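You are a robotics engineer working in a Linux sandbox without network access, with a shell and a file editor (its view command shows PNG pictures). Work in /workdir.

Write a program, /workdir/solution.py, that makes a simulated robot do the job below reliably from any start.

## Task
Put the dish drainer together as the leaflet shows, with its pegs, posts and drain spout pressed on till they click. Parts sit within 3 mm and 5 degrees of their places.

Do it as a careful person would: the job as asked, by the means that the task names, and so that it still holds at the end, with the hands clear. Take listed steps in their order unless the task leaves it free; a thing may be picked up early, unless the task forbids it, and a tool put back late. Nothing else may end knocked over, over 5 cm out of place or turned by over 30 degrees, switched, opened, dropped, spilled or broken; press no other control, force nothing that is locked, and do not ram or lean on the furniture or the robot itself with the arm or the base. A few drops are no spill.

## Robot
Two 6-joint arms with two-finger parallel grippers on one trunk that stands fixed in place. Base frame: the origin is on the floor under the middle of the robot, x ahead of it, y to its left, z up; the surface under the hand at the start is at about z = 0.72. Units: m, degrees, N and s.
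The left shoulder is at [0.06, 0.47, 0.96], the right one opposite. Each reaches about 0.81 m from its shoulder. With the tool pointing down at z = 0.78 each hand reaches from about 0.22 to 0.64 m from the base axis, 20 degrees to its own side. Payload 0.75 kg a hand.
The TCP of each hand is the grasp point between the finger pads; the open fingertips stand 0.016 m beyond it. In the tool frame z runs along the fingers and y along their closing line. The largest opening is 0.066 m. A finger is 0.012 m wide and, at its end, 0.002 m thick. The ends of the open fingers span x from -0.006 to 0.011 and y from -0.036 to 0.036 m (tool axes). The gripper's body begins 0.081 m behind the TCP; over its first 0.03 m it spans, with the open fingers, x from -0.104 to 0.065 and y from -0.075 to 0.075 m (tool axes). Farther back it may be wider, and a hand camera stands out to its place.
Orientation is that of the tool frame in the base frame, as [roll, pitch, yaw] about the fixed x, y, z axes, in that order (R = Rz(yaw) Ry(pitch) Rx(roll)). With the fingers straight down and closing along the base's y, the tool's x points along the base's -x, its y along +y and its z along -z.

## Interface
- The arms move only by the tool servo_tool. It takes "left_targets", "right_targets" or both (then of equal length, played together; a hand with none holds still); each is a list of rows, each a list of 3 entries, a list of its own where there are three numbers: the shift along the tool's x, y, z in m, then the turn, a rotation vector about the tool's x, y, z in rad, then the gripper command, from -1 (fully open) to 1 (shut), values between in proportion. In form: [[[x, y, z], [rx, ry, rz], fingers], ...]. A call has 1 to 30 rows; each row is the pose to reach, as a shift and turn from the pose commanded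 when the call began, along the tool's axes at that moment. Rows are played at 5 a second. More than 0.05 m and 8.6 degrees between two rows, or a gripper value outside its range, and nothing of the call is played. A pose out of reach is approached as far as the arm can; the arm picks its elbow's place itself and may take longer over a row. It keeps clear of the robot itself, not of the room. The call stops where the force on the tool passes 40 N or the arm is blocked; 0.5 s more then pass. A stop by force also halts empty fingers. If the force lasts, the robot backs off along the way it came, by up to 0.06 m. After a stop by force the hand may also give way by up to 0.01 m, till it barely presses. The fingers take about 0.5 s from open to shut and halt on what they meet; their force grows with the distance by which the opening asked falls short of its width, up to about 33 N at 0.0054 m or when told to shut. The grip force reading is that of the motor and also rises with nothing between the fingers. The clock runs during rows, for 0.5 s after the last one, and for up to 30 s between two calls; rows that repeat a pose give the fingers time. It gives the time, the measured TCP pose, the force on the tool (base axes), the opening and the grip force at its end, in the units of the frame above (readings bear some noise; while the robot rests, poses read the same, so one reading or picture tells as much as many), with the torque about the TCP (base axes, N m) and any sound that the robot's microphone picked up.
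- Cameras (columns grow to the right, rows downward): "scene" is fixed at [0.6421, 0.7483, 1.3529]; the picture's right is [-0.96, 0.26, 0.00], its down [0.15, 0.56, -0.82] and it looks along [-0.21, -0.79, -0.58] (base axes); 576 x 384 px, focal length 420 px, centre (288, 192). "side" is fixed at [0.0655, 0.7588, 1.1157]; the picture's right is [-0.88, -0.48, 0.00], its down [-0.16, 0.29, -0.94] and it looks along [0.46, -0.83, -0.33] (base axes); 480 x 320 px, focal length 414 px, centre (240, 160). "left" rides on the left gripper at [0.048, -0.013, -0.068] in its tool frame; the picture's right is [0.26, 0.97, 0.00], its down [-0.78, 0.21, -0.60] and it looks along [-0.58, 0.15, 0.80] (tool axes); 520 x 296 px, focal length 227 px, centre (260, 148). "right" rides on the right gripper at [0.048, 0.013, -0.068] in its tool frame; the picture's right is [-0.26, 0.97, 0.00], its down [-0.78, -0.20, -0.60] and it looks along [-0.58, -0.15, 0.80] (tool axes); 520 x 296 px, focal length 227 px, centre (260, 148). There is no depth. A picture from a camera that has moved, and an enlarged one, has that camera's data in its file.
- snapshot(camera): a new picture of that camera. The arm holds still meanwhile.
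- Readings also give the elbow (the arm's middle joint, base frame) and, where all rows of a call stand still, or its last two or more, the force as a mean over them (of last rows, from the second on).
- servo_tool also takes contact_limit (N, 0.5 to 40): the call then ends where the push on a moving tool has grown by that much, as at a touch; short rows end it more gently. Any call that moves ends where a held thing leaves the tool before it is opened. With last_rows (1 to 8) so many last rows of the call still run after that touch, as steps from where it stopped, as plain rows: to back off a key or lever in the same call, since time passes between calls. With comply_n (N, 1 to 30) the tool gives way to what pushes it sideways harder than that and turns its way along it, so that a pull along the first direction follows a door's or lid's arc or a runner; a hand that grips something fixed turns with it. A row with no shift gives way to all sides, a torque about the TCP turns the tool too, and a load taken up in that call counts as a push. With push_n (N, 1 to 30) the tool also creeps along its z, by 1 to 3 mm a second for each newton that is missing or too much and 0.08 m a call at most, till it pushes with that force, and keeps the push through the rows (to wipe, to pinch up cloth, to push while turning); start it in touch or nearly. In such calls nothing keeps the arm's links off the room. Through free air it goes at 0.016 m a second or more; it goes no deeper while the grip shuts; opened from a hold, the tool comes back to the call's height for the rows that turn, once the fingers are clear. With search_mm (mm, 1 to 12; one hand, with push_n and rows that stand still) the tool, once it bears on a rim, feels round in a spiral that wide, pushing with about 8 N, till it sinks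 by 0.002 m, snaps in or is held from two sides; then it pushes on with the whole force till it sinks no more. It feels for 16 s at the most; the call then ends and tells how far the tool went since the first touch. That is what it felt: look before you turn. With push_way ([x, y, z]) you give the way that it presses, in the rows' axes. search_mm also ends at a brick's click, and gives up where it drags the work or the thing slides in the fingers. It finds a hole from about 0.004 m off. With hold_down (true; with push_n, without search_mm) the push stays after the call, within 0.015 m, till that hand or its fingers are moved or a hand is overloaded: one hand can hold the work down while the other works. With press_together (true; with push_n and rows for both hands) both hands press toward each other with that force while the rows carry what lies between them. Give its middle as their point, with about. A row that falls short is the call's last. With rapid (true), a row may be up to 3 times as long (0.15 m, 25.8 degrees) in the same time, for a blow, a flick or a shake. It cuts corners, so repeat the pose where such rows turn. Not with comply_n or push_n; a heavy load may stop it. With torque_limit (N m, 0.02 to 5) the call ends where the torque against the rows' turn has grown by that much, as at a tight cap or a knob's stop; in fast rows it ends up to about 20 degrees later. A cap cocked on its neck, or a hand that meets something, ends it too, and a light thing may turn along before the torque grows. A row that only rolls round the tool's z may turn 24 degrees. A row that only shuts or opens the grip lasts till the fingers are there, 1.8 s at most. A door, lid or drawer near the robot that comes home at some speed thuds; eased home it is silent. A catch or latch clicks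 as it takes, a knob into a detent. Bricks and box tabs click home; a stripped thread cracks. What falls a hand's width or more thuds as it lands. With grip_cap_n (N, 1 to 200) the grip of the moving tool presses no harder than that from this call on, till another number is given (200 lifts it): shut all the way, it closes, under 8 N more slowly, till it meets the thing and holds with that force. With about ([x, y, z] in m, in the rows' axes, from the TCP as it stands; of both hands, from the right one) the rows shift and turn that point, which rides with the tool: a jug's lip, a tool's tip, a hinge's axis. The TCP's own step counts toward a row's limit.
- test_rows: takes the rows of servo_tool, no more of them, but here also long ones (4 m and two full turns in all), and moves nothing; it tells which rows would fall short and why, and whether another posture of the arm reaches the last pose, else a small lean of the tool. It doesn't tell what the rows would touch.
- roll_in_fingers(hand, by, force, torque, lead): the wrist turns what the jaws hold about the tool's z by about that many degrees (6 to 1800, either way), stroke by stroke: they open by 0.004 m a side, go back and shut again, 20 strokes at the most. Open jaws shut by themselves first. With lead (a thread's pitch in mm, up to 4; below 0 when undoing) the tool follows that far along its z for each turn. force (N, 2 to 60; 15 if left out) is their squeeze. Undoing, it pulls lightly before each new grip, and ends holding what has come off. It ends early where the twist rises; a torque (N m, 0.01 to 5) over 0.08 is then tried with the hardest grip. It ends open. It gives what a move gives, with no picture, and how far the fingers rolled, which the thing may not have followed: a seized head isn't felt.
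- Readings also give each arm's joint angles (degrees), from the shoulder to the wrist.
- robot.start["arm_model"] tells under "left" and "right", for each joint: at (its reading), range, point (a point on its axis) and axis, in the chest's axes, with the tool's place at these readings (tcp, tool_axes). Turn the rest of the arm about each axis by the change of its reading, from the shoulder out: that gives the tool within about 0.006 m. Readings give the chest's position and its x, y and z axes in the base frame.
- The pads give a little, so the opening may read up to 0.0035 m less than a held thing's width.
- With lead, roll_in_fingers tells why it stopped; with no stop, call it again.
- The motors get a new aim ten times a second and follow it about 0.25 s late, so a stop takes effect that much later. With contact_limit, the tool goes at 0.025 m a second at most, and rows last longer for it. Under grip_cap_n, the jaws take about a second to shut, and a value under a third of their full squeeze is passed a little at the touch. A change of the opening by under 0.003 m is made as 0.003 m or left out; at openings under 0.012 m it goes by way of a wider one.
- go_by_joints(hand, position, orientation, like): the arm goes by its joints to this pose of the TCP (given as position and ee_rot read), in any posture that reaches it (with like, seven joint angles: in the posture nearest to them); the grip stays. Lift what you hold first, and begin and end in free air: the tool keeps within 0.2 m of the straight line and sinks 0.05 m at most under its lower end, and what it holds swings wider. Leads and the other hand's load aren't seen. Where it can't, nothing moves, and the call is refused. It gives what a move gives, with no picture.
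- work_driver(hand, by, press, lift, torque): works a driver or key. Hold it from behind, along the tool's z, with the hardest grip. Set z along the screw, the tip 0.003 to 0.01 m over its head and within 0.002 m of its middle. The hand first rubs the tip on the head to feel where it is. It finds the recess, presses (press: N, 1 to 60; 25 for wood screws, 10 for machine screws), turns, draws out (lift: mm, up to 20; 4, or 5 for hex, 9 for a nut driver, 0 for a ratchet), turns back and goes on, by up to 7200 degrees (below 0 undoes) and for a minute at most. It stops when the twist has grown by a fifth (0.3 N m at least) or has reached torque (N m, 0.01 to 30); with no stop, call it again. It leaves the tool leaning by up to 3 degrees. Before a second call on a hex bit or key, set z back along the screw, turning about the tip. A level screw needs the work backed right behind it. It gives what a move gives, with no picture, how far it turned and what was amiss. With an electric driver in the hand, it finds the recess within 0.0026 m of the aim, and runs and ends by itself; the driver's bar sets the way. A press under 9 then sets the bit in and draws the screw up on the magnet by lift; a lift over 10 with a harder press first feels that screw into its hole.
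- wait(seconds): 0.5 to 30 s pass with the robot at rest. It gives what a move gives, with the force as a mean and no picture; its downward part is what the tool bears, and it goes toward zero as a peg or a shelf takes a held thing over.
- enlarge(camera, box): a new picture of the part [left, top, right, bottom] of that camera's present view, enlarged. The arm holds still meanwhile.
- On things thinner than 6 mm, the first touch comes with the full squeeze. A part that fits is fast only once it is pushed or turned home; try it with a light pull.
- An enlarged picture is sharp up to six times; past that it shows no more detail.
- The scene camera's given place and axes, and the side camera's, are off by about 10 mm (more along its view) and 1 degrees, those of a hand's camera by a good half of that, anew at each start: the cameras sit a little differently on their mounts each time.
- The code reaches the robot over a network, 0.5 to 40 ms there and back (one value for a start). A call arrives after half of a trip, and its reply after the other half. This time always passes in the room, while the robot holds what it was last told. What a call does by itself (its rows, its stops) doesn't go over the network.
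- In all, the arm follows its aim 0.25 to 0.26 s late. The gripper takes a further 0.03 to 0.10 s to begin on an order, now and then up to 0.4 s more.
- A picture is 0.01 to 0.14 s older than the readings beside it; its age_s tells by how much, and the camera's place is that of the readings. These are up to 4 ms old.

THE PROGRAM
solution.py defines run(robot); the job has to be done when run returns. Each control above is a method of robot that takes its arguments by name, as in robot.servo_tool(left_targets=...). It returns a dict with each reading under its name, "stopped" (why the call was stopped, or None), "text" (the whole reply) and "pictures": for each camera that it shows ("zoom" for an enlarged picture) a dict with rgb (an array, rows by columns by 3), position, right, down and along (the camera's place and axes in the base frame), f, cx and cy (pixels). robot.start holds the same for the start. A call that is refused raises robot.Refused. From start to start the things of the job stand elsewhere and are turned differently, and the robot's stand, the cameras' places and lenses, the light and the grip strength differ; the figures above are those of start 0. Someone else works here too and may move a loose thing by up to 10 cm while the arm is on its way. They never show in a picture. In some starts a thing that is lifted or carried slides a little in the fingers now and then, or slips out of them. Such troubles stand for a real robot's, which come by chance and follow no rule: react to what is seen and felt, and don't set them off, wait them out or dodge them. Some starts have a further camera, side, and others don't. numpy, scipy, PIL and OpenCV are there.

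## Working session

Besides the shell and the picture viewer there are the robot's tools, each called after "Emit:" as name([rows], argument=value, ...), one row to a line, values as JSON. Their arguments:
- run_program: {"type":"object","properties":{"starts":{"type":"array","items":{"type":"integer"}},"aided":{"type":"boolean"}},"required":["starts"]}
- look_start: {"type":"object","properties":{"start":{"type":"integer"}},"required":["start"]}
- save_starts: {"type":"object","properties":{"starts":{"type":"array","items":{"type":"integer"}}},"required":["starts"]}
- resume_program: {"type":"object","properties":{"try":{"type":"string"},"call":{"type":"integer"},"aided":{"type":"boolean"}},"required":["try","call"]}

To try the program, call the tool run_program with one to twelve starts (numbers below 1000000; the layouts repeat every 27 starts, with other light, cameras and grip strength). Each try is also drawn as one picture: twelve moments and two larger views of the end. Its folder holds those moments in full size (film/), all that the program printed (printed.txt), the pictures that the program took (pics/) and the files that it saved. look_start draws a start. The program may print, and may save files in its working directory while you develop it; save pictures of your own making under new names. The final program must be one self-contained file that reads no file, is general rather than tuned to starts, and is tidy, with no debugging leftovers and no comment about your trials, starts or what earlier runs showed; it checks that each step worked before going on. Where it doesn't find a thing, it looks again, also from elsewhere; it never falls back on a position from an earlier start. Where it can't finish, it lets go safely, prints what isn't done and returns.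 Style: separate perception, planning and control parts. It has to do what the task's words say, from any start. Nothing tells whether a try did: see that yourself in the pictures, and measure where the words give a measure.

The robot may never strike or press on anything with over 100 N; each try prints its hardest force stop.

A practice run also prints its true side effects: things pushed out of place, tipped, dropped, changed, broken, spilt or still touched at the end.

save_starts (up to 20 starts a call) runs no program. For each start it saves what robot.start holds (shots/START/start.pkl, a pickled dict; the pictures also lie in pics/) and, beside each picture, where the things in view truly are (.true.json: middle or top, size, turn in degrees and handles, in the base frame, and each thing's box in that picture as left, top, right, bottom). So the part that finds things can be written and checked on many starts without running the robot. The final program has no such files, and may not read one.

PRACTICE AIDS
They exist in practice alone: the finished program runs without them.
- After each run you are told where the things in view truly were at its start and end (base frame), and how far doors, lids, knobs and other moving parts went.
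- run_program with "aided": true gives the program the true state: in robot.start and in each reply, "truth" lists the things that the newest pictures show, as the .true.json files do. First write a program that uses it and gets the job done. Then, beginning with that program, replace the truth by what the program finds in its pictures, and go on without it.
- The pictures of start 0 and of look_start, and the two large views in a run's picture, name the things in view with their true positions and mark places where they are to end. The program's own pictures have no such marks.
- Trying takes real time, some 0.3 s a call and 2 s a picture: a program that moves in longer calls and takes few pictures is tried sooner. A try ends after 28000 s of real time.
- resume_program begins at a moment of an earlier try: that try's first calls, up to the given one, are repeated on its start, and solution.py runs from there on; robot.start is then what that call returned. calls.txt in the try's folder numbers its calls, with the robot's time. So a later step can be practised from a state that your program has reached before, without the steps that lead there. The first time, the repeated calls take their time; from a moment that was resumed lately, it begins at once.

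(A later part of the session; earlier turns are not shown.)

```bash
cd /workdir; cat src/n_skill.py
```

```text
# =============================================================================
# Control, 2: taking a part, passing it on and setting it into its seat.
# =============================================================================

PINCH = pose(FINGERTIP[:3] - 7 * MM * Z)
SLACKS_IN_HAND = spread((0.5, 0.1, 0.5), (1, 1.5, 1)), spread((3, 0.5, 3), (3, 6, 3))
SLACKS_ON_TABLE = spread(0.2, 0.05) * LEVEL, spread(4, 2) * LEVEL
SLACKS_IN_SEAT = spread(0.3, 0.5), spread(3, 5)


class Hands:
    def __init__(self, scene, planner):
        self.scene, self.planner = scene, planner
        self.drivers = {arm: Driver(scene, arm) for arm in scene.arms}
        for driver in self.drivers.values():
            driver.anchor()

    def holder(self, part):
        return next(arm for arm in self.scene.arms if arm.held is part)

    def go(self, arm, posture):
        if np.isnan(posture).any():
            raise Trouble(f"out of the {arm.side} arm's reach")
        other = self.scene.other(arm)
        for clearance in (14, 14, 9, 4):
            if route := self.planner.route(arm, posture, clearance):
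                return self.drivers[arm].travel(route)
            if not other.held and (retreat := self.planner.route(other, self.planner.rest(other), clearance)):
                self.drivers[other].travel(retreat)
        raise Trouble(f"no free way for the {arm.side} arm")

    def rest(self, arm):
        if norm(arm.angles - self.planner.rest(arm)) > 10 * DEG:
            self.go(arm, self.planner.rest(arm))

    def make_room(self, arm, tool):
        other = self.scene.other(arm)
        hand = self.planner.moving_solids(arm, arm.angles_for(tool))
        if not other.held and hand.gap(solids_of(other.body), 0.08) < 0.08:
            self.rest(other)

    def watch(self, arm, points, busy=(), **wishes):
        posture = self.planner.viewpoint(arm, points, busy, **wishes)
        if posture is None:
            self.rest(arm)
        else:
            self.go(arm, posture)

    def glance(self, part, points=None, names=None):
        """Follows a part that may have given way in the hand. Tells whether it was seen there."""
        pictures = self.scene.pictures(part.points() if points is None else points, names)
        return self.scene.follow(part, pictures, SLACKS_IN_HAND, self.holder(part).tool.pose @ PINCH)

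    def review(self, part, points=None, names=None):
        """Finds out how the part sits in the hand, even if it has slid far."""
        if self.glance(part, points, names):
            return
        scene, pinch = self.scene, self.holder(part).tool.pose @ PINCH
        before, pivot = inv(pinch) @ part.pose, (inv(part.pose) @ pinch)[:3, 3]
        near = scattered(np.tile(before, (GUESSES // 3, 1, 1)), pivot, spread((7, 1, 7), (8, 30, 8)))
        found = any(scene.find(part, guesses, FREE, scene.pictures(swarm(part, guesses)))
                    for guesses in (pinch @ near, pinch @ pinched(part.shape, before)))
        if not found and not self.glance(part, names=[self.holder(part).side]):
            raise Trouble(f"the {part.kind} isn't to be made out in the hand")

    def confirm(self, thing, names=None):
        """Looks whether a thing is still where it was."""
        if any(arm.held is thing for arm in self.scene.arms):
            return self.review(thing, names=names)
        level = thing.parent is self.scene.table and thing.pose[2, 2] > 0.999
        if not self.scene.follow(thing, self.scene.pictures(thing.points(), names), SLACKS_ON_TABLE if level else SLACKS_IN_SEAT):
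            if names:
                return self.confirm(thing)
            self.scene.lose(thing)
            raise Trouble(f"the {thing.kind} isn't where it was")

    def grasp(self, thing, hold):
        arm, driver = hold.arm, self.drivers[hold.arm]
        self.make_room(arm, thing.pose @ hold.grasp)
        driver.opening = opening_for(hold.width)
        self.go(arm, arm.angles_for(backed(thing.pose @ hold.grasp, hold.width)))
        if isinstance(thing.parent, Thing):
            self.confirm(thing.parent)
        self.confirm(thing)
        driver.slide(backed(thing.pose @ hold.grasp, hold.width, 0.65))
        driver.settle(backed(thing.pose @ hold.grasp, hold.width, 0.65), 2 * MM, tries=3)
        self.confirm(thing, [arm.side])
        driver.slide(thing.pose @ hold.grasp, 7 * MM)
        driver.settle(thing.pose @ hold.grasp, 1.2 * MM, tries=5)
        driver.grip(0.0)
        if not max(hold.width - 5 * MM, EMPTY) < arm.width < hold.width + 4 * MM:
            if thing.parent is self.scene.table and thing.kind in SIDES_UP:
                self.scene.lose(thing)
            raise Trouble(f"the fingers missed the {thing.kind}")

    def take(self, part, hold):
        """Grasps a part, which brings it midway between the fingers."""
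        self.grasp(part, hold)
        part.taken_at = part.middle
        pinch, aimed = hold.arm.tool.pose @ PINCH, part.pose @ hold.grasp @ PINCH
        closing = pinch[:3, 1]
        centred = shifted(part.pose, closing * (closing @ (pinch - aimed)[:3, 3]))
        self.scene.attach(part, hold.arm.tool, centred, spread((1.5, 0.4, 1.5), (2, 3, 2)), pinch)
        if part.kind == "rail":  # Grasped askew, it may turn flat against the pads.
            self.scene.belief.loosen(part, np.r_[0, 0, 0, X * hold.grasp[2, 1] * 0.7], part.pose @ pose(part.shape.middle))

    def lift(self, part):
        arm = self.holder(part)
        self.drivers[arm].creep(shifted(arm.tool.pose, Z * 20 * MM), 6 * MM)
        self.drivers[arm].slide(shifted(arm.tool.pose, Z * (LIFT - 20 * MM)))
        self.review(part)

    def carry(self, part, target):
        arm = self.holder(part)
        self.make_room(arm, target @ inv(part.local))
        self.go(arm, arm.angles_for(target @ inv(part.local)))

    def let_go(self, arm, onto=None):
        """Opens a little at first, so that a part settles between the fingers, and backs away."""
        driver, width = self.drivers[arm], arm.width
        if arm.held:
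            driver.grip(width + 5.5 * MM)
            self.scene.attach(arm.held, onto or self.scene.table, arm.held.pose, spread(1, 2))
        driver.grip(opening_for(width))
        driver.slide(backed(arm.tool.pose, width), 7 * MM)

    def hand_over(self, part, plan):
        giver = self.holder(part)
        self.carry(part, plan.meeting)
        self.review(part)
        self.check_hold(part, plan.first)
        self.take(part, plan.second)
        self.let_go(giver)
        self.review(part)

    def check_hold(self, part, hold):
        step = between(hold.grasp, inv(part.local))
        if norm(step[:3]) > 7 * MM or norm(step[3:]) > 10 * DEG:
            raise Trouble(f"the {part.kind} has slid in the fingers")

    def recover(self):
        """Notes what has slipped out, and frees the hands that are shut on anything but their own part."""
        for arm, driver in self.drivers.items():
            with contextlib.suppress(Trouble):
                driver.grip(driver.opening)
            if arm.held and arm.width < EMPTY:
                self.scene.lose(arm.held)
        for arm, driver in self.drivers.items():
            with contextlib.suppress(Trouble):
                if bool(arm.held) == bool(driver.opening):
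                    self.let_go(arm)

    def lay_down(self, part, target):
        arm = self.holder(part)
        self.carry(part, shifted(target, Z * LIFT))
        with contextlib.suppress(Trouble):
            self.review(part)
        self.drivers[arm].slide(shifted(target, Z * 8 * MM) @ inv(part.local))
        self.drivers[arm].creep(target @ inv(part.local), 2.5 * MM)
        self.let_go(arm)
        self.confirm(part)

    def drag(self, thing, hold, shift):
        """Slides a thing over the table, in steps short enough to follow it."""
        self.grasp(thing, hold)
        driver, start = self.drivers[hold.arm], hold.arm.tool.pose
        for share in np.linspace(0, 1, 10):
            driver.bear(shifted(start, share * shift), 4 * unit(shift), start[:3, 3])
            self.confirm(thing)
        driver.steer(hold.arm.tool.pose, 0)
        self.let_go(hold.arm)


class Fitting:
    """Setting one held part into its seat."""

    def __init__(self, hands, part, base, seat):
        self.hands, self.scene, self.part, self.base, self.seat = hands, hands.scene, part, base, seat
        self.kind, self.arm = KINDS[part.kind], hands.holder(part)
        self.driver, self.hold = hands.drivers[self.arm], Hold(self.arm, inv(part.local), self.arm.width)
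        self.clicks_before, self.pressed = self.scene.clicks, False

    def home(self, height=0.0):
        return self.base.pose @ self.seat @ pose(Z * height)

    def goal(self, height):
        return self.home(height) @ inv(self.part.local)

    def offsets(self):
        return apply(inv(self.home()) @ self.part.pose, self.kind.tips) - self.kind.tips

    def height(self):
        return self.offsets()[:, 2].mean()

    def astray(self):
        return np.linalg.norm(self.offsets()[:, :2], axis=1).max()

    def mouth_points(self):
        return np.vstack([apply(self.home(self.kind.mouth + height * MM), self.kind.tips) for height in (-10, 0, 20)])

    def entered(self):
        return self.kind.entered(inv(self.home()) @ self.part.pose)

    def clicked(self):
        return self.scene.clicks > self.clicks_before

    def glance(self, points=None, names=None):
        self.scene.belief.loosen(self.base, spread((0.2, 0.2, 0), (0, 0, 0.05)))
        self.hands.glance(self.part, points, names)

    def approach(self):
        arm, mouth = self.arm, self.kind.mouth
        postures = [arm.angles_for(tool) for tool in (self.goal(mouth + HOVER), self.goal(0), self.goal(mouth))]
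        self.hands.watch(self.scene.other(arm), self.mouth_points(), postures)
        self.hands.go(arm, postures[0])
        self.hands.confirm(self.scene.first("tray"))
        self.hands.review(self.part, np.r_[self.part.points(), self.mouth_points()])
        self.hands.check_hold(self.part, self.hold)
        self.driver.slide(self.goal(mouth + 6 * MM))

    def enter(self):
        """Pecks at the mouth, each time allowing for the last misses: the arm strays by more than the part's play."""
        mouth, aim = self.kind.mouth, np.zeros(3)
        for _ in range(15):
            self.hands.review(self.part, self.mouth_points())
            for height in (4, 3, 2.5, 2, 2):
                if self.astray() < 0.9 * MM and mouth + 0.5 * MM < self.height() < mouth + 4.5 * MM:
                    break
                self.driver.steer(self.goal(mouth + height * MM))
                say("aim", self.arm, self.part, self.home())
            for depth in (1, 3, 6):
                self.driver.steer(shifted(self.goal(mouth - depth * MM), aim), 0)
                say("peck", self.arm, self.part, self.home())
                if self.height() < mouth - 2.5 * MM or self.astray() > 1.6 * MM:
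                    break
            self.glance(self.mouth_points())
            say("seen", self.arm, self.part, self.home())
            if self.entered():
                return
            aim = np.clip(aim - 0.5 * self.home()[:3, :2] @ self.offsets()[:, :2].mean(0), -2 * MM, 2 * MM)
            self.driver.steer(self.goal(mouth + 3 * MM))
            self.hands.check_hold(self.part, self.hold)
        raise Trouble(f"the {self.part.kind} doesn't go in")

    def push(self, force, ahead=0.0):
        self.driver.bear(self.goal(self.height() - ahead), -force * self.home()[:3, 2], self.part.pose[:3, 3])

    def sink(self):
        force = 0
        while force < 6 and self.height() > 0.4 * MM:
            before = self.height()
            self.push(force, min(before, max(3 * MM, before / 6)))
            force = force + 2 if self.height() > before - 0.5 * MM else max(force - 1, 0)
            say(f"sink {force}", self.arm, self.part, self.home())
        self.glance()
        say("sunk", self.arm, self.part, self.home())

    def follow_push(self, level):
        """Under a push the tray may slide on the table and the fingers along the part. Tells how far those did."""
        before, belief = self.part.local, self.scene.belief
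        belief.loosen(self.base, spread((3, 3, 0), (0, 0, 1)) * level)
        belief.loosen(self.part, spread((0, 0, 1.5), 0))
        self.part.correct(np.r_[Z * max(-self.height(), 0) * (not level), 0, 0, 0])
        self.glance(names=None if level else SHOULDERS)
        return (inv(before) @ self.part.local)[2, 3]

    def press(self):
        """Presses till the part clicks. The other hand holds the tray against a level push."""
        axis, helper = self.home()[:3, 2], self.hands.drivers[self.scene.other(self.arm)]
        level = axis[2] < 0.5
        if level:
            hold = self.hands.planner.hold(helper.arm, self.base)
            if not hold:
                raise Trouble("the tray can't be held")
            self.push(0)
            self.hands.grasp(self.base, hold)
        stay = helper.arm.tool.pose

        def bear(force):
            if level:
                helper.bear(stay, max(force - 4, 0) * axis - min(force, 6) * Z, stay[:3, 3])
            self.push(force)

        force, slid = 5, 0
        while not self.clicked() and force < 45 and norm(self.arm.force) < 34 and slid < 8 * MM:
            force += 3.5
            bear(force)
            slid += self.follow_push(level)
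            say(f"press {force} {slid/MM:.1f} {helper.arm.force}", self.arm, self.part, self.home())
        self.pressed = True
        if level:
            for force in np.linspace(force, 0, 5)[1:]:
                bear(force)
            self.hands.let_go(helper.arm)
            self.scene.belief.loosen(self.base, spread((3, 3, 0), (0, 0, 1)))
            self.glance(self.base.points())

    def withdraw(self):
        out = self.kind.mouth + HOVER - self.height()
        if out > 0 and self.astray() < 15 * MM:
            self.driver.creep(shifted(self.arm.tool.pose, self.home()[:3, 2] * out), 5 * MM)

    def run(self):
        """A part that has entered is never pulled back: it may bind and take the light tray along."""
        try:
            if not self.entered():
                self.approach()
                self.enter()
            self.sink()
            if self.kind.clicks:
                self.press()
            self.push(0)
        except Trouble as trouble:
            if not self.entered():
                self.withdraw()
                raise
            print(f"Letting go of the {self.part.kind} in its seat: {trouble}")
        self.hands.let_go(self.arm, self.base)
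        self.hands.recover()
```

```bash
cd /workdir; cat src/p_task.py
```

```text
# =============================================================================
# Control, 3: looking round the table, and the job step by step.
# =============================================================================

LOOKOUTS = [(spot, 0.2, steep) for steep in (65, 45)
            for spot in ((0.47, 0), (0.42, 0.34), (0.5, -0.34), (0.7, 0), (0.28, -0.15), (0.28, 0.15), (0.66, 0.42),
                         (0.66, -0.42), (0.32, 0.55), (0.32, -0.55))]
OVER_LEAFLET, OVER_PARTS = 0.31, 0.18


def guesses_for(thing, centre, radius, anyhow):
    """Sets of poses in which to look for a thing in a patch, the likeliest first, each with its freedom."""
    loose = thing.kind in SIDES_UP
    if anyhow and norm((thing.middle - centre)[:2]) < radius:
        near = scattered(np.tile(thing.pose, (GUESSES // 3, 1, 1)), thing.shape.middle, spread(10, 10) * (FREE if loose else LEVEL))
        yield (np.r_[near, tumbled(thing.shape, near, centre[2], (0, 15))], FREE) if loose else (near, LEVEL)
    lying = strewn(rests_of(thing)[:None if anyhow else 1], centre, radius)
    yield lying, LEVEL
    for tips in ((4, 15), (30, 90)) if anyhow and loose else ():
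        yield tumbled(thing.shape, lying, centre[2], tips), FREE


class Lookout:
    def __init__(self, hands):
        self.hands, self.scene = hands, hands.scene
        self.given_up = []

    def face(self, points, steep, lines):
        """Turns the free hands' cameras on some points, along other lines of sight than those listed so far."""
        middle, height = points.mean(0), OVER_LEAFLET if self.scene.first("leaflet") in self.scene.missing else OVER_PARTS
        for arm in sorted(self.scene.arms, key=lambda arm: norm(arm.base.pose[:3, 3] - middle)):
            with contextlib.suppress(Trouble):
                if arm.held:
                    self.hands.rest(arm)
                else:
                    self.hands.watch(arm, points, steep=steep * DEG, shun=lines, height=height)
                    lines.append(middle - arm.camera.pose[:3, 3])

    def photograph(self, spot, radius, steep):
        """The centre of a patch of the table, and pictures of it."""
        centre = np.r_[spot[:2], self.scene.table.pose[2, 3]]
        patch = np.mgrid[-1:1:7j, -1:1:7j, 1:3:2j].reshape(3, -1).T * (radius, radius, 0.02)
        self.face(centre + 0.7 * patch, steep, [])
        pictures = self.scene.pictures(centre + 1.3 * patch)
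        self.scene.fit(pictures, 0.03)
        return centre, pictures

    def take_bearings(self):
        """Finds the tray with any one camera. Looking at it from several sides then brings them all into line."""
        scene, tray, lines = self.scene, self.scene.first("tray"), []
        for spot, radius, steep in LOOKOUTS:
            centre, pictures = self.photograph(spot, radius, steep)
            if any(scene.find(tray, strewn(rests_of(tray), centre, radius), LEVEL, [picture]) for picture in pictures):
                break
        else:
            raise Trouble("the tray isn't to be found")
        useful = set(SHOULDERS)
        for steep in (None, 40, 75, 50):
            if steep:
                self.face(tray.points()[::20], steep, lines)
            useful.update(name for name in scene.cameras if scene.align(name, tray))
        scene.cameras = {name: camera for name, camera in scene.cameras.items() if name in useful}

    def wanted(self):
        return [thing for thing in self.scene.kit if thing in self.scene.missing and thing not in self.given_up]

    def scan(self, spot, radius, steep, anyhow):
        """Searches a patch of the table for what is missing: standing as usual, or else lying anyhow."""
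        centre, pictures = self.photograph(spot, radius, steep)
        absent = []
        for thing in self.wanted():
            if thing.kind not in absent and not any(self.scene.find(thing, *guesses, pictures)
                                                    for guesses in guesses_for(thing, centre, radius, anyhow)):
                absent.append(thing.kind)

    def survey(self):
        self.take_bearings()
        for view in LOOKOUTS:
            if self.wanted():
                self.scan(*view, anyhow=False)

    def seek(self):
        """Looks for lost things: near where they were, from several sides, and then everywhere."""
        spots = [thing.middle for thing in self.wanted() if thing.local[:2, 3].any()]
        spots += [thing.taken_at for thing in self.wanted() if thing.taken_at is not None]
        views = [(spot, radius, steep) for radius, steep in ((0.11, 65), (0.2, 65), (0.07, 40), (0.11, 80)) for spot in spots]
        for view in views + LOOKOUTS:
            if self.wanted():
                self.scan(*view, anyhow=True)
        self.given_up += self.wanted()

    def check(self):
        """Makes sure that nothing has been moved meanwhile."""
        scene = self.scene
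        matches = scene.fit(scene.pictures(np.vstack([thing.points()[::5] for thing in scene.things])), 0.03)
        for thing in scene.things:
            family = scene.family(thing)
            merit = support(matches, family)
            doubted = thing.parent is scene.table if merit is None else merit < CONVINCING
            if doubted and family[-1].kind in KINDS and thing in scene.things:
                with contextlib.suppress(Trouble):
                    self.look_closer(thing)
        self.seek()

    def look_closer(self, thing):
        for arm in self.scene.arms:
            if arm.held is thing:
                around = apply(arm.tool.pose, 0.06 * np.r_[np.eye(3), -np.eye(3)] + 0.02 * Z)
                self.hands.watch(self.scene.other(arm), around, shun=[DICE.normal(size=3)])
        self.hands.confirm(thing)


class Place:
    """A seat that the leaflet shows."""

    def __init__(self, scene, kind, base, seat):
        self.scene, self.kind, self.base, self.seat = scene, kind, scene.first(base), seat
        self.tries, self.presses, self.clicked = 0, 0, False

    @property
    def home(self):
        return self.base.pose @ self.seat

    def offset(self, part):
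        return inv(KINDS[self.kind].nearest(self.home, part.pose)) @ part.pose

    @property
    def part(self):
        """The part that has entered this seat, if any."""
        return next((thing for thing in self.scene.things
                     if thing.kind == self.kind and KINDS[self.kind].entered(self.offset(thing))), None)

    def done(self):
        """Whether a part sits well; after several tries, whether it is within the job's bounds at all.
        A click may go unheard, so a part that stays home after two full presses counts as fast, too."""
        part = self.part
        if not part or part.parent is not self.base or (KINDS[self.kind].clicks and not self.clicked and self.presses < 2):
            return False
        offset, share = self.offset(part), 0.72 if self.tries < 6 else 0.9
        shift = norm(apply(offset, part.shape.middle) - part.shape.middle)
        turn = angle_between(offset[:3, 2], Z) if len(KINDS[self.kind].turns) > 4 else norm(rotvec(offset))
        return shift < share * 3 * MM and turn < share * 5 * DEG


class Job:
    MOST_TRIES = 10

    def __init__(self, robot):
        self.scene = Scene(robot)
        self.planner = Planner(self.scene)
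        self.hands = Hands(self.scene, self.planner)
        self.lookout = Lookout(self.hands)
        self.places = [Place(self.scene, kind, base, seat) for kind, base, seats in STEPS for seat in seats]

    def held(self):
        return [arm.held for arm in self.scene.arms if arm.held]

    def spares(self, kind):
        used = [place.part for place in self.places]
        return [thing for thing in self.scene.things if thing.kind == kind and thing not in used]

    def goal(self, place):
        """The home, the way to it and the arms that may do it: for a level push the other one holds the tray."""
        axis = place.home[:3, 2]
        placers = [arm for arm in self.scene.arms if axis[2] > 0.5 or self.planner.hold(self.scene.other(arm), place.base)]
        return place.home, axis * (KINDS[place.kind].mouth + HOVER), placers

    def fetch(self, part, plan, goal):
        """Gets the part into the hand that is to put it. Gives the pose to put it in."""
        for _ in range(4):
            passed = part in self.held()
            if passed and not plan.second:
                return plan.seat
            if passed:
                self.hands.hand_over(part, plan)
                plan = plan._replace(first=plan.second, second=None)
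            else:
                self.hands.take(part, plan.first)
                self.hands.lift(part)
            revised = self.planner.plan(part, *goal, bearable=math.inf if passed else BEARABLE)
            plan = revised if revised.first else plan
            self.hands.check_hold(part, plan.first)
        raise Trouble(f"the {part.kind} doesn't come to lie right in the hand")

    def move_aside(self, part, *onward):
        """Lays a part on the table where it can go on from. Tells whether there is such a place."""
        plan = self.planner.stopover(part, *onward)
        if plan.first:
            self.hands.lay_down(part, self.fetch(part, plan, (plan.seat, Z * LIFT, self.scene.arms)))
        return bool(plan.first)

    def rearrange(self, part, goal):
        """Moves a part that can't be brought home as things lie, or else the tray."""
        if self.move_aside(part, *goal) or (self.held() and self.move_aside(part)):
            return
        if not (shift := goal and self.planner.tray_shift(part, *goal)):
            raise Trouble(f"there is no way to handle the {part.kind}")
        self.hands.drag(self.scene.first("tray"), *shift)

    def fill(self, place):
        goal, entered = self.goal(place), place.part
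        afresh = place.tries % 4 == 0 and not entered
        if self.held() and (afresh or self.held()[0].kind != place.kind):
            return self.rearrange(self.held()[0], ())
        parts = [entered] if entered else self.held() or self.spares(place.kind)
        if not parts or place.base not in self.scene.things:
            if place.tries <= 2:
                self.lookout.given_up.clear()
            raise Trouble(f"the {place.base.kind if parts else place.kind} isn't to be found")
        part, plan = min(((part, self.planner.plan(part, *goal)) for part in parts),
                         key=lambda choice: choice[1].cost + norm(choice[0].middle - place.home[:3, 3]))
        if entered and not plan.first:
            raise Trouble(f"there is no room to set the {part.kind} right")
        if not plan.first:
            return self.rearrange(part, goal)
        base = place.base.pose
        if entered and not self.held():
            self.hands.take(part, plan.first)
        target = KINDS[place.kind].nearest(goal[0], part.pose) if entered else self.fetch(part, plan, goal)
        fitting = Fitting(self.hands, part, place.base, inv(base) @ target)
        try:
            fitting.run()
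        finally:
            place.clicked |= fitting.clicked()
            place.presses += fitting.pressed
        self.hands.confirm(part)

    def inspect(self):
        """Looks over the finished work from close by."""
        tray = self.scene.first("tray")
        for arm in self.scene.arms:
            self.hands.watch(arm, tray.points()[::20] + Z * 0.04, steep=45 * DEG, height=0.16)
        for thing in self.scene.family(tray):
            self.hands.confirm(thing)

    def next_place(self):
        """The first place that is empty, or whose part can be set right now."""
        for place in self.places:
            part, hopeful = place.part, place.tries < self.MOST_TRIES
            if not part:
                return place if hopeful else None
            if hopeful and not place.done() and self.held() in ([], [part]):
                return place

    def work(self):
        self.lookout.survey()
        for _ in range(self.MOST_TRIES * len(self.places)):
            try:
                self.lookout.check()
                if not (place := self.next_place()):
                    return
                place.tries += 1
                self.fill(place)
                if all(place.done() for place in self.places):
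                    self.inspect()
            except Trouble as trouble:
                print(f"Trying again: {trouble}")
                self.hands.recover()

    def finish(self):
        for part in self.held():
            with contextlib.suppress(Trouble):
                self.move_aside(part)
        for arm in self.scene.arms:
            with contextlib.suppress(Trouble):
                self.hands.rest(arm)
        left = [place.kind for place in self.places if not place.done()]
        print("Not done: " + ", ".join(left) if left else "The drainer is put together.")


def run(robot):
    job = Job(robot)
    try:
        job.work()
    except Trouble as trouble:
        print(f"Giving up: {trouble}")
    job.finish()
```

```bash
cd /workdir; cat src/m_control.py; cat src/g_scene.py
```

```text
# =============================================================================
# Control, 1: driving an arm whose joints sag and stick.
# =============================================================================

FRICTION = np.array([0.26, 0.68, 0.33, 0.08, 0.08, 0.18]) * DEG
EMPTY = 1 * MM
STIFFNESS = np.array([100, 280, 220, 40, 100, 20])
JOINT_ENDS = np.array([[-174, -103, 12, -174, 2, -174], [174, 69.7, 177, 174, 125, 174]]) * DEG


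class Driver:
    """Moves one arm. A joint stays put while its command leads it by 'sag', give or take 'band'."""

    def __init__(self, scene, arm):
        self.scene, self.arm = scene, arm
        self.command, self.anchored = arm.angles, False
        self.sag, self.band = np.zeros(6), FRICTION
        self.opening = WIDEST

    def anchor(self):
        """Rows count from the pose last commanded, so this commands a known one."""
        tool = SHOULDERS[self.arm.side] @ tool_pose(self.arm.angles + self.sag)
        self.command, self.anchored = self.arm.angles + self.sag, True
        self.scene.move("go_by_joints", hand=self.arm.side, position=tool[:3, 3].tolist(), like=self.arm.joint_readings,
                        orientation=Rotation.from_matrix(tool[:3, :3]).as_euler("xyz", True).tolist())

    def play(self, commands):
        def in_rows(a, b):
            step = between(tool_pose(a), tool_pose(b))
            lengths = norm(step[:3]) / (45 * MM), norm(step[3:]) / (8 * DEG), np.abs(b - a)[:3].max() / (4 * DEG)
            return np.linspace(a, b, int(max(lengths)) + 2)[1:]

        commands = np.vstack([in_rows(a, b) for a, b in zip([self.command, *commands], commands)])
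        if np.abs(np.diff([self.command, *commands], axis=0)[-2:, :3]).max() > 1.5 * DEG:
            commands = np.r_[commands, commands[-1:], commands[-1:]]  # Time to come to rest.
        for first in range(0, len(commands), 30):
            batch = commands[first:first + 30]
            steps = inv(tool_pose(self.command)) @ np.array([tool_pose(angles) for angles in batch])
            fingers = float(np.clip(1 - 2 * self.opening / WIDEST, -1, 1))
            rows = [[step[:3, 3].tolist(), rotvec(step).tolist(), fingers] for step in steps]
            reply = self.scene.move("servo_tool", **{self.arm.side + "_targets": rows})
            self.command = batch[-1]
            if reply["stopped"] or "out of reach" in reply["text"]:
                self.command, self.anchored = self.arm.angles, False
                raise Trouble(reply["stopped"] or f"the {self.arm.side} arm fell short")
            for arm in self.scene.arms:
                if arm.held and arm.width < EMPTY:
                    raise Trouble(f"the {arm.held.kind} slipped out")

    def follow(self, path, learning, load=0.0):
        """Leads the joints along a path. In free air, where they end teaches their sag and band."""
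        path = np.vstack([self.arm.angles, path])
        if np.isnan(path).any():
            raise Trouble(f"out of the {self.arm.side} arm's reach")
        ways = np.tanh(np.diff(path, axis=0) / (0.06 * DEG))
        commands = np.clip(path[1:] + self.sag + self.band * ways + load, *JOINT_ENDS)
        self.play(commands)
        expected = path[0]
        for command in commands - self.sag:
            expected = np.clip(expected, command - self.band, command + self.band)
        lag = expected - self.arm.angles
        way = np.tanh((expected + self.arm.angles - 2 * path[-2]) / (0.1 * DEG))
        self.sag = np.clip(self.sag + learning * lag, -4 * DEG, 4 * DEG)
        self.band = np.clip(self.band + min(learning, 0.12) * lag * way, 0.6 * FRICTION, 1.5 * FRICTION)

    def travel(self, corners):
        """Goes smoothly through a list of postures."""
        corners = np.vstack([self.arm.angles, corners])
        marks = np.r_[0, np.cumsum(np.linalg.norm(np.diff(corners, axis=0) / (3, 3, 4, 5.5, 5.5, 6.5), axis=1) / DEG)]
        count = int(marks[-1] * 1.25 + 3.5)
        paces = np.cumsum(np.minimum(np.minimum(np.arange(count) + 1, count - np.arange(count) - 0.5), 3))
        self.follow(np.array([np.interp(paces / paces[-1] * marks[-1], marks, column) for column in corners.T]).T, 0.7)
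        if not self.anchored:
            self.anchor()

    def slide(self, goal, pace=10 * MM, learning=0.4):
        """Moves the tool along a straight line."""
        start = self.arm.tool.pose
        step = between(start, goal)
        count = int(max(norm(step[:3]) / pace, norm(step[3:]) / (3 * DEG))) + 1
        shares = np.r_[(np.arange(count) + 0.7) / count, 1]
        self.follow(self.arm.angles_for(np.array([nudged(start, step * share) for share in shares])), learning)

    def steer(self, goal, learning=0.3):
        self.follow(self.arm.angles_for(goal), learning)

    def bear(self, goal, force, point):
        """Holds a pose while pushing at a point with a force."""
        levers = jacobian(self.arm.angles + self.arm.joints.offsets, apply(inv(self.arm.base.pose), point))[:3]
        self.follow(self.arm.angles_for(goal), 0, force @ levers / STIFFNESS)

    def settle(self, goal, tolerance, tries):
        for _ in range(tries):
            if norm(between(self.arm.tool.pose, goal)[:3]) < tolerance:
                return
            self.steer(goal)

    def creep(self, goal, pace):
        """Moves along a straight line in steps, each of which makes up for the errors of the last."""
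        start = self.arm.tool.pose
        step = between(start, goal)
        count = int(norm(step[:3]) / pace) + 1
        for k in range(count):
            self.steer(nudged(start, step * (k + 1) / count), 0.2)

    def grip(self, opening):
        self.opening = min(opening, WIDEST)
        self.play([self.arm.angles + self.sag] * 3)




# =============================================================================
# Perception, 4: the arms as they truly stand, and looking at things.
# =============================================================================

TABLE_HEIGHT = 0.72
WIDEST = 0.066
LENSES = {"left": np.array([47.5, -12.6, -67.8]) * MM, "right": np.array([47.5, 12.6, -67.8]) * MM}
SLACK = spread(0.4, 0.1)
CONVINCING, DOUBTFUL = 0.55, 0.36


class Trouble(Exception):
    """A step did not work."""


def read_pose(reply, side):
    return pose(reply[side + "_position"], Rotation.from_euler("xyz", reply[side + "_ee_rot"], True).as_matrix())


def camera_pose(shot):
    u, _, v = np.linalg.svd(np.array([shot["right"], shot["down"], shot["along"]]).T)
    return pose(shot["position"], u @ v)


class Arm:
    """An arm's readings, and the chain of estimated errors that leads from them to its true pose."""

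    def __init__(self, side, belief, start):
        self.side, self.belief = side, belief
        self.base = belief.track(Frame(SHOULDERS[side]), spread(6, 0.5))
        self.joints = belief.track(Joints(self.base), np.array([0.6, 0.6, 0.6, 2, 2, 2]) * DEG)
        self.tool = belief.track(Frame(pose(), self.joints), SLACK)
        tool, camera = read_pose(start, side), camera_pose(start["pictures"][side])
        self.camera = belief.track(Frame(inv(tool) @ camera, self.tool), spread(5, 0.6))
        self.reading_bias = camera[:3, 3] - apply(tool, LENSES[side])
        self.fingers = [Thing(kind, pose(), self.tool) for kind in ("finger", "thumb")]
        self.limbs = [Thing(kind, pose(), self.base) for kind in ("upper arm", "forearm")]
        self.body = self.fingers + self.limbs + [Thing(side + " palm", pose(), self.tool)]
        self.held = None
        self.read(start)

    @property
    def angles(self):
        return self.joints.angles

    def read(self, reply):
        self.joint_readings = list(reply[self.side + "_joint angles"])
        self.camera_reading = apply(read_pose(reply, self.side), LENSES[self.side]) + self.reading_bias
        angles = np.delete(self.joint_readings, 2) * DEG
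        if self.side == "left":
            angles *= (-1, 1, 1, -1, 1, -1)
        # The tool's pose is told more finely than the joints are.
        tool, weights = tool_pose(angles), 1 / spread(0.04, 0.03)
        J = jacobian(angles, tool[:3, 3]) * weights[:, None]
        error = between(tool, inv(SHOULDERS[self.side]) @ read_pose(reply, self.side)) * weights
        angles += np.linalg.solve(J.T @ J + np.eye(6) / (0.04 * DEG) ** 2, J.T @ error)

        keep = math.exp(-norm(angles - self.angles) / (25 * DEG))
        self.joints.read(angles)
        self.tool.local = nudged(pose(), keep * between(pose(), self.tool.local))
        self.belief.loosen(self.tool, SLACK * math.sqrt(1 - keep ** 2), keep=keep)
        self.width, self.force = reply[self.side + "_gripper_width"], np.array(reply[self.side + "_ft_force"])
        for finger, sign in zip(self.fingers, SIGNS):
            finger.local = pose(sign * Y * self.width / 2)
        links = link_frames(angles + self.joints.offsets)
        self.limbs[0].local, self.limbs[1].local = links[1], links[2]

    def angles_for(self, tools):
        return solve_joints(inv(self.base.pose) @ tools @ inv(self.tool.local)) - self.joints.offsets

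    def tool_at(self, angles):
        return self.base.pose @ tool_pose(angles + self.joints.offsets) @ self.tool.local


class Scene:
    """All that is known of the robot and the things on the table."""

    def __init__(self, robot):
        self.robot, self.belief = robot, Belief()
        self.shots = robot.start["pictures"]
        self.table = self.belief.track(Frame(pose(Z * TABLE_HEIGHT)), spread((0, 0, 8), 0))
        self.platform = Thing("platform", pose())
        self.arms = [Arm(side, self.belief, robot.start) for side in SHOULDERS]
        self.cameras = {arm.side: arm.camera for arm in self.arms}
        for name in ("scene", "side"):
            if name in self.shots:
                self.cameras[name] = self.belief.track(Frame(camera_pose(self.shots[name])), spread((12, 12, 20), 1.2))
        self.clicks = 0
        self.kit, self.missing = [], []
        for kind, load in KIT:
            self.missing.append(Thing(kind, pose(), self.table))
            self.kit += self.missing[-1:] + [Thing(part, place, self.missing[-1]) for part, place in load]
        for thing in self.kit:
            self.belief.track(thing, spread(0.6, 1))

    def call(self, control, **arguments):
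        """Works one of the robot's controls, and listens meanwhile."""
        try:
            reply = getattr(self.robot, control)(**arguments)
        except self.robot.Refused as refusal:
            raise Trouble(str(refusal)) from refusal
        self.clicks += len(re.findall("heard.*(?:snap|click)", reply["text"]))
        return reply

    def move(self, control, **arguments):
        reply = self.call(control, **arguments)
        for arm in self.arms:
            arm.read(reply)
        return reply

    @property
    def things(self):
        gone = [member for thing in self.missing for member in self.family(thing)]
        return [thing for thing in self.kit if thing not in gone]

    def first(self, kind):
        return next(thing for thing in self.kit if thing.kind == kind)

    def family(self, thing):
        """The thing and all that it carries."""
        return [thing] + [member for child in self.kit if child.parent is thing for member in self.family(child)]

    def other(self, arm):
        return self.arms[arm is self.arms[0]]

    def attach(self, thing, parent, T, sigmas, about=None):
        """From now on the thing rides with another frame, at about the pose T."""
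        thing.parent, thing.local = parent, inv(parent.pose) @ T
        self.belief.track(thing, sigmas, pose(thing.middle) if about is None else about)
        for arm in self.arms:
            if parent is arm.tool or arm.held is thing:
                arm.held = thing if parent is arm.tool else None

    def obstacles(self, *spared):
        return [thing for thing in self.things if thing not in spared] + [self.platform]

    def scenery(self, *spared):
        return self.obstacles(*spared) + [part for arm in self.arms for part in arm.body]

    def shoot(self, name, points):
        """A picture that is enlarged to the points, or None if that camera sees too few of them."""
        camera, shot = self.cameras[name], self.shots[name]
        size = np.array(shot["rgb"].shape[1::-1])
        local = apply(inv(camera.pose), points)
        pixels = local[:, :2] / np.maximum(local[:, 2:], MM) * shot["f"] + (shot["cx"], shot["cy"])
        eye = camera.pose[:3, 3]
        short = (1 - solids_of(self.scenery()).cast(eye, points - eye)[0]) * np.linalg.norm(local, axis=1)
        seen = np.all((pixels > 0) & (pixels < size), 1) & (short < 25 * MM)
        if seen.mean() < 0.2:
            return None
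        low, high = pixels[seen].min(0), pixels[seen].max(0)
        margin = 16 * MM * shot["f"] / local[seen, 2].mean()
        box = np.round(size * np.clip(((high - low + margin) / size).max(), 1 / 6, 1))
        corner = np.clip(np.round((low + high - box) / 2), 0, size - box)
        reply = self.call("enlarge", camera=name, box=[int(v) for v in np.r_[corner, corner + box]])
        return reply["pictures"]["zoom"]

    def pictures(self, points, names=None):
        """Pictures of some points, taken anew if a hand has moved on since it was read."""
        for _ in range(3):
            shots = {name: shot for name in names or self.cameras if (shot := self.shoot(name, points))}
            if all(norm(shots[arm.side]["position"] - arm.camera_reading) < 1.3 * MM for arm in self.arms if arm.side in shots):
                break
            self.move("wait", seconds=0.5)
        return [Picture(shot, name, self.cameras[name]) for name, shot in shots.items()]

    def close_ups(self, thing, names=None):
        """Pictures of a thing and, if it is long, of its ends."""
        pictures = self.pictures(np.vstack([member.points() for member in self.family(thing)]), names)
        along = (thing.shape.points - thing.shape.middle)[:, thing.shape.length_axis]
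        for sign in SIGNS if along.max() > 0.15 else ():
            pictures += self.pictures(thing.points()[sign * along > 0.1], names)
        return pictures

    def fit(self, pictures, trust=1.0):
        fingers = [finger for arm in self.arms for finger in arm.fingers]
        return fit(self.belief, pictures, self.things + fingers, self.scenery(), trust)

    def fit_alone(self, thing, pictures, trust=1.0):
        family = self.family(thing)
        return fit(self.belief, pictures, family, self.scenery(*family) + family, trust)

    def try_out(self, thing, supposition, pictures):
        """How well the pictures would show the thing, if the belief were changed by a supposition."""
        with self.belief.on_trial():
            supposition()
            return support(self.fit_alone(thing, pictures), self.family(thing))

    def examine(self, thing, pictures):
        """Fits a thing to some pictures and then to their cameras' close-ups. Tells how well those bear it out."""
        if (support(self.fit_alone(thing, pictures, 0.001), self.family(thing)) or 1) < DOUBTFUL:
            return 0
        close_ups = self.close_ups(thing, [picture.name for picture in pictures])
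        self.fit_alone(thing, close_ups, 0.01)
        matches = self.fit_alone(thing, close_ups, 0.2)
        due = 0.68 if len(pictures) > 1 and thing.parent is self.table else 0.35
        return (support(matches, self.family(thing)) or 0) * min(coverage(matches, thing) / due, 1)

    def follow(self, thing, pictures, slacks, about=None):
        """Follows a thing that may have moved by one of these amounts. Tells whether it still seems to be there."""
        loosen = functools.partial(self.belief.loosen, thing, about=pose(thing.middle) if about is None else about)
        merits = [self.try_out(thing, functools.partial(loosen, slack), pictures) for slack in slacks]
        if merits[0] is None:
            loosen(slacks[0])
        elif (best := max(merit or 0 for merit in merits)) > DOUBTFUL:
            loosen(next(slack for slack, merit in zip(slacks, merits) if (merit or 0) > best - 0.025))
        else:
            return False
        self.fit(pictures)
        return True

    def find(self, thing, guesses, freedom, pictures, anew=True):
        """Searches for a thing around the guessed poses, and believes what its close-ups bear out best."""
        family, whole = self.family(thing), Shape(BLANK)
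        for member in family:
            whole.include(member.shape, inv(thing.pose) @ member.pose)
        poses = search(whole.done(), guesses, freedom, pictures, solids_of(self.scenery(*family))) if pictures else []
        if thing.kind == "cup":  # Only the ribs inside tell its sides apart.
            poses += [T @ flat_pose(0, 0, 0, math.pi / 2) for T in poses[:1]]
        outcomes = [(CONVINCING, None)]
        for T in poses:
            with self.belief.on_trial():
                if anew:
                    self.attach(thing, thing.parent, T, spread(30, 10) * freedom)
                self.belief.observe(thing, pictures[0].camera, T, spread(4, 2))
                outcomes.append((self.examine(thing, pictures), self.belief.saved()))
        best = max(outcomes, key=lambda outcome: outcome[0])[1]
        if best:
            self.belief.restore(best)
            self.missing = [other for other in self.missing if other is not thing]
        return bool(best)

    def align(self, name, thing):
        """Searches one camera's picture for a known thing, which tells how that camera truly stands."""
        doubt = self.belief.doubt(thing, self.cameras[name])
        guesses = thing.pose @ scattered(np.tile(pose(), (GUESSES // 2, 1, 1)), np.zeros(3), 1.3 * doubt)
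        return norm(doubt[:3]) < 1.5 * MM or self.find(thing, guesses, FREE, self.pictures(swarm(thing, guesses), [name]), anew=False)

    def lose(self, thing):
        self.attach(thing, self.table, thing.pose, spread(1, 1))
        for member in self.family(thing)[1:]:
            self.belief.loosen(member, spread(0.5, 3))
        if thing not in self.missing:
            self.missing.append(thing)
```

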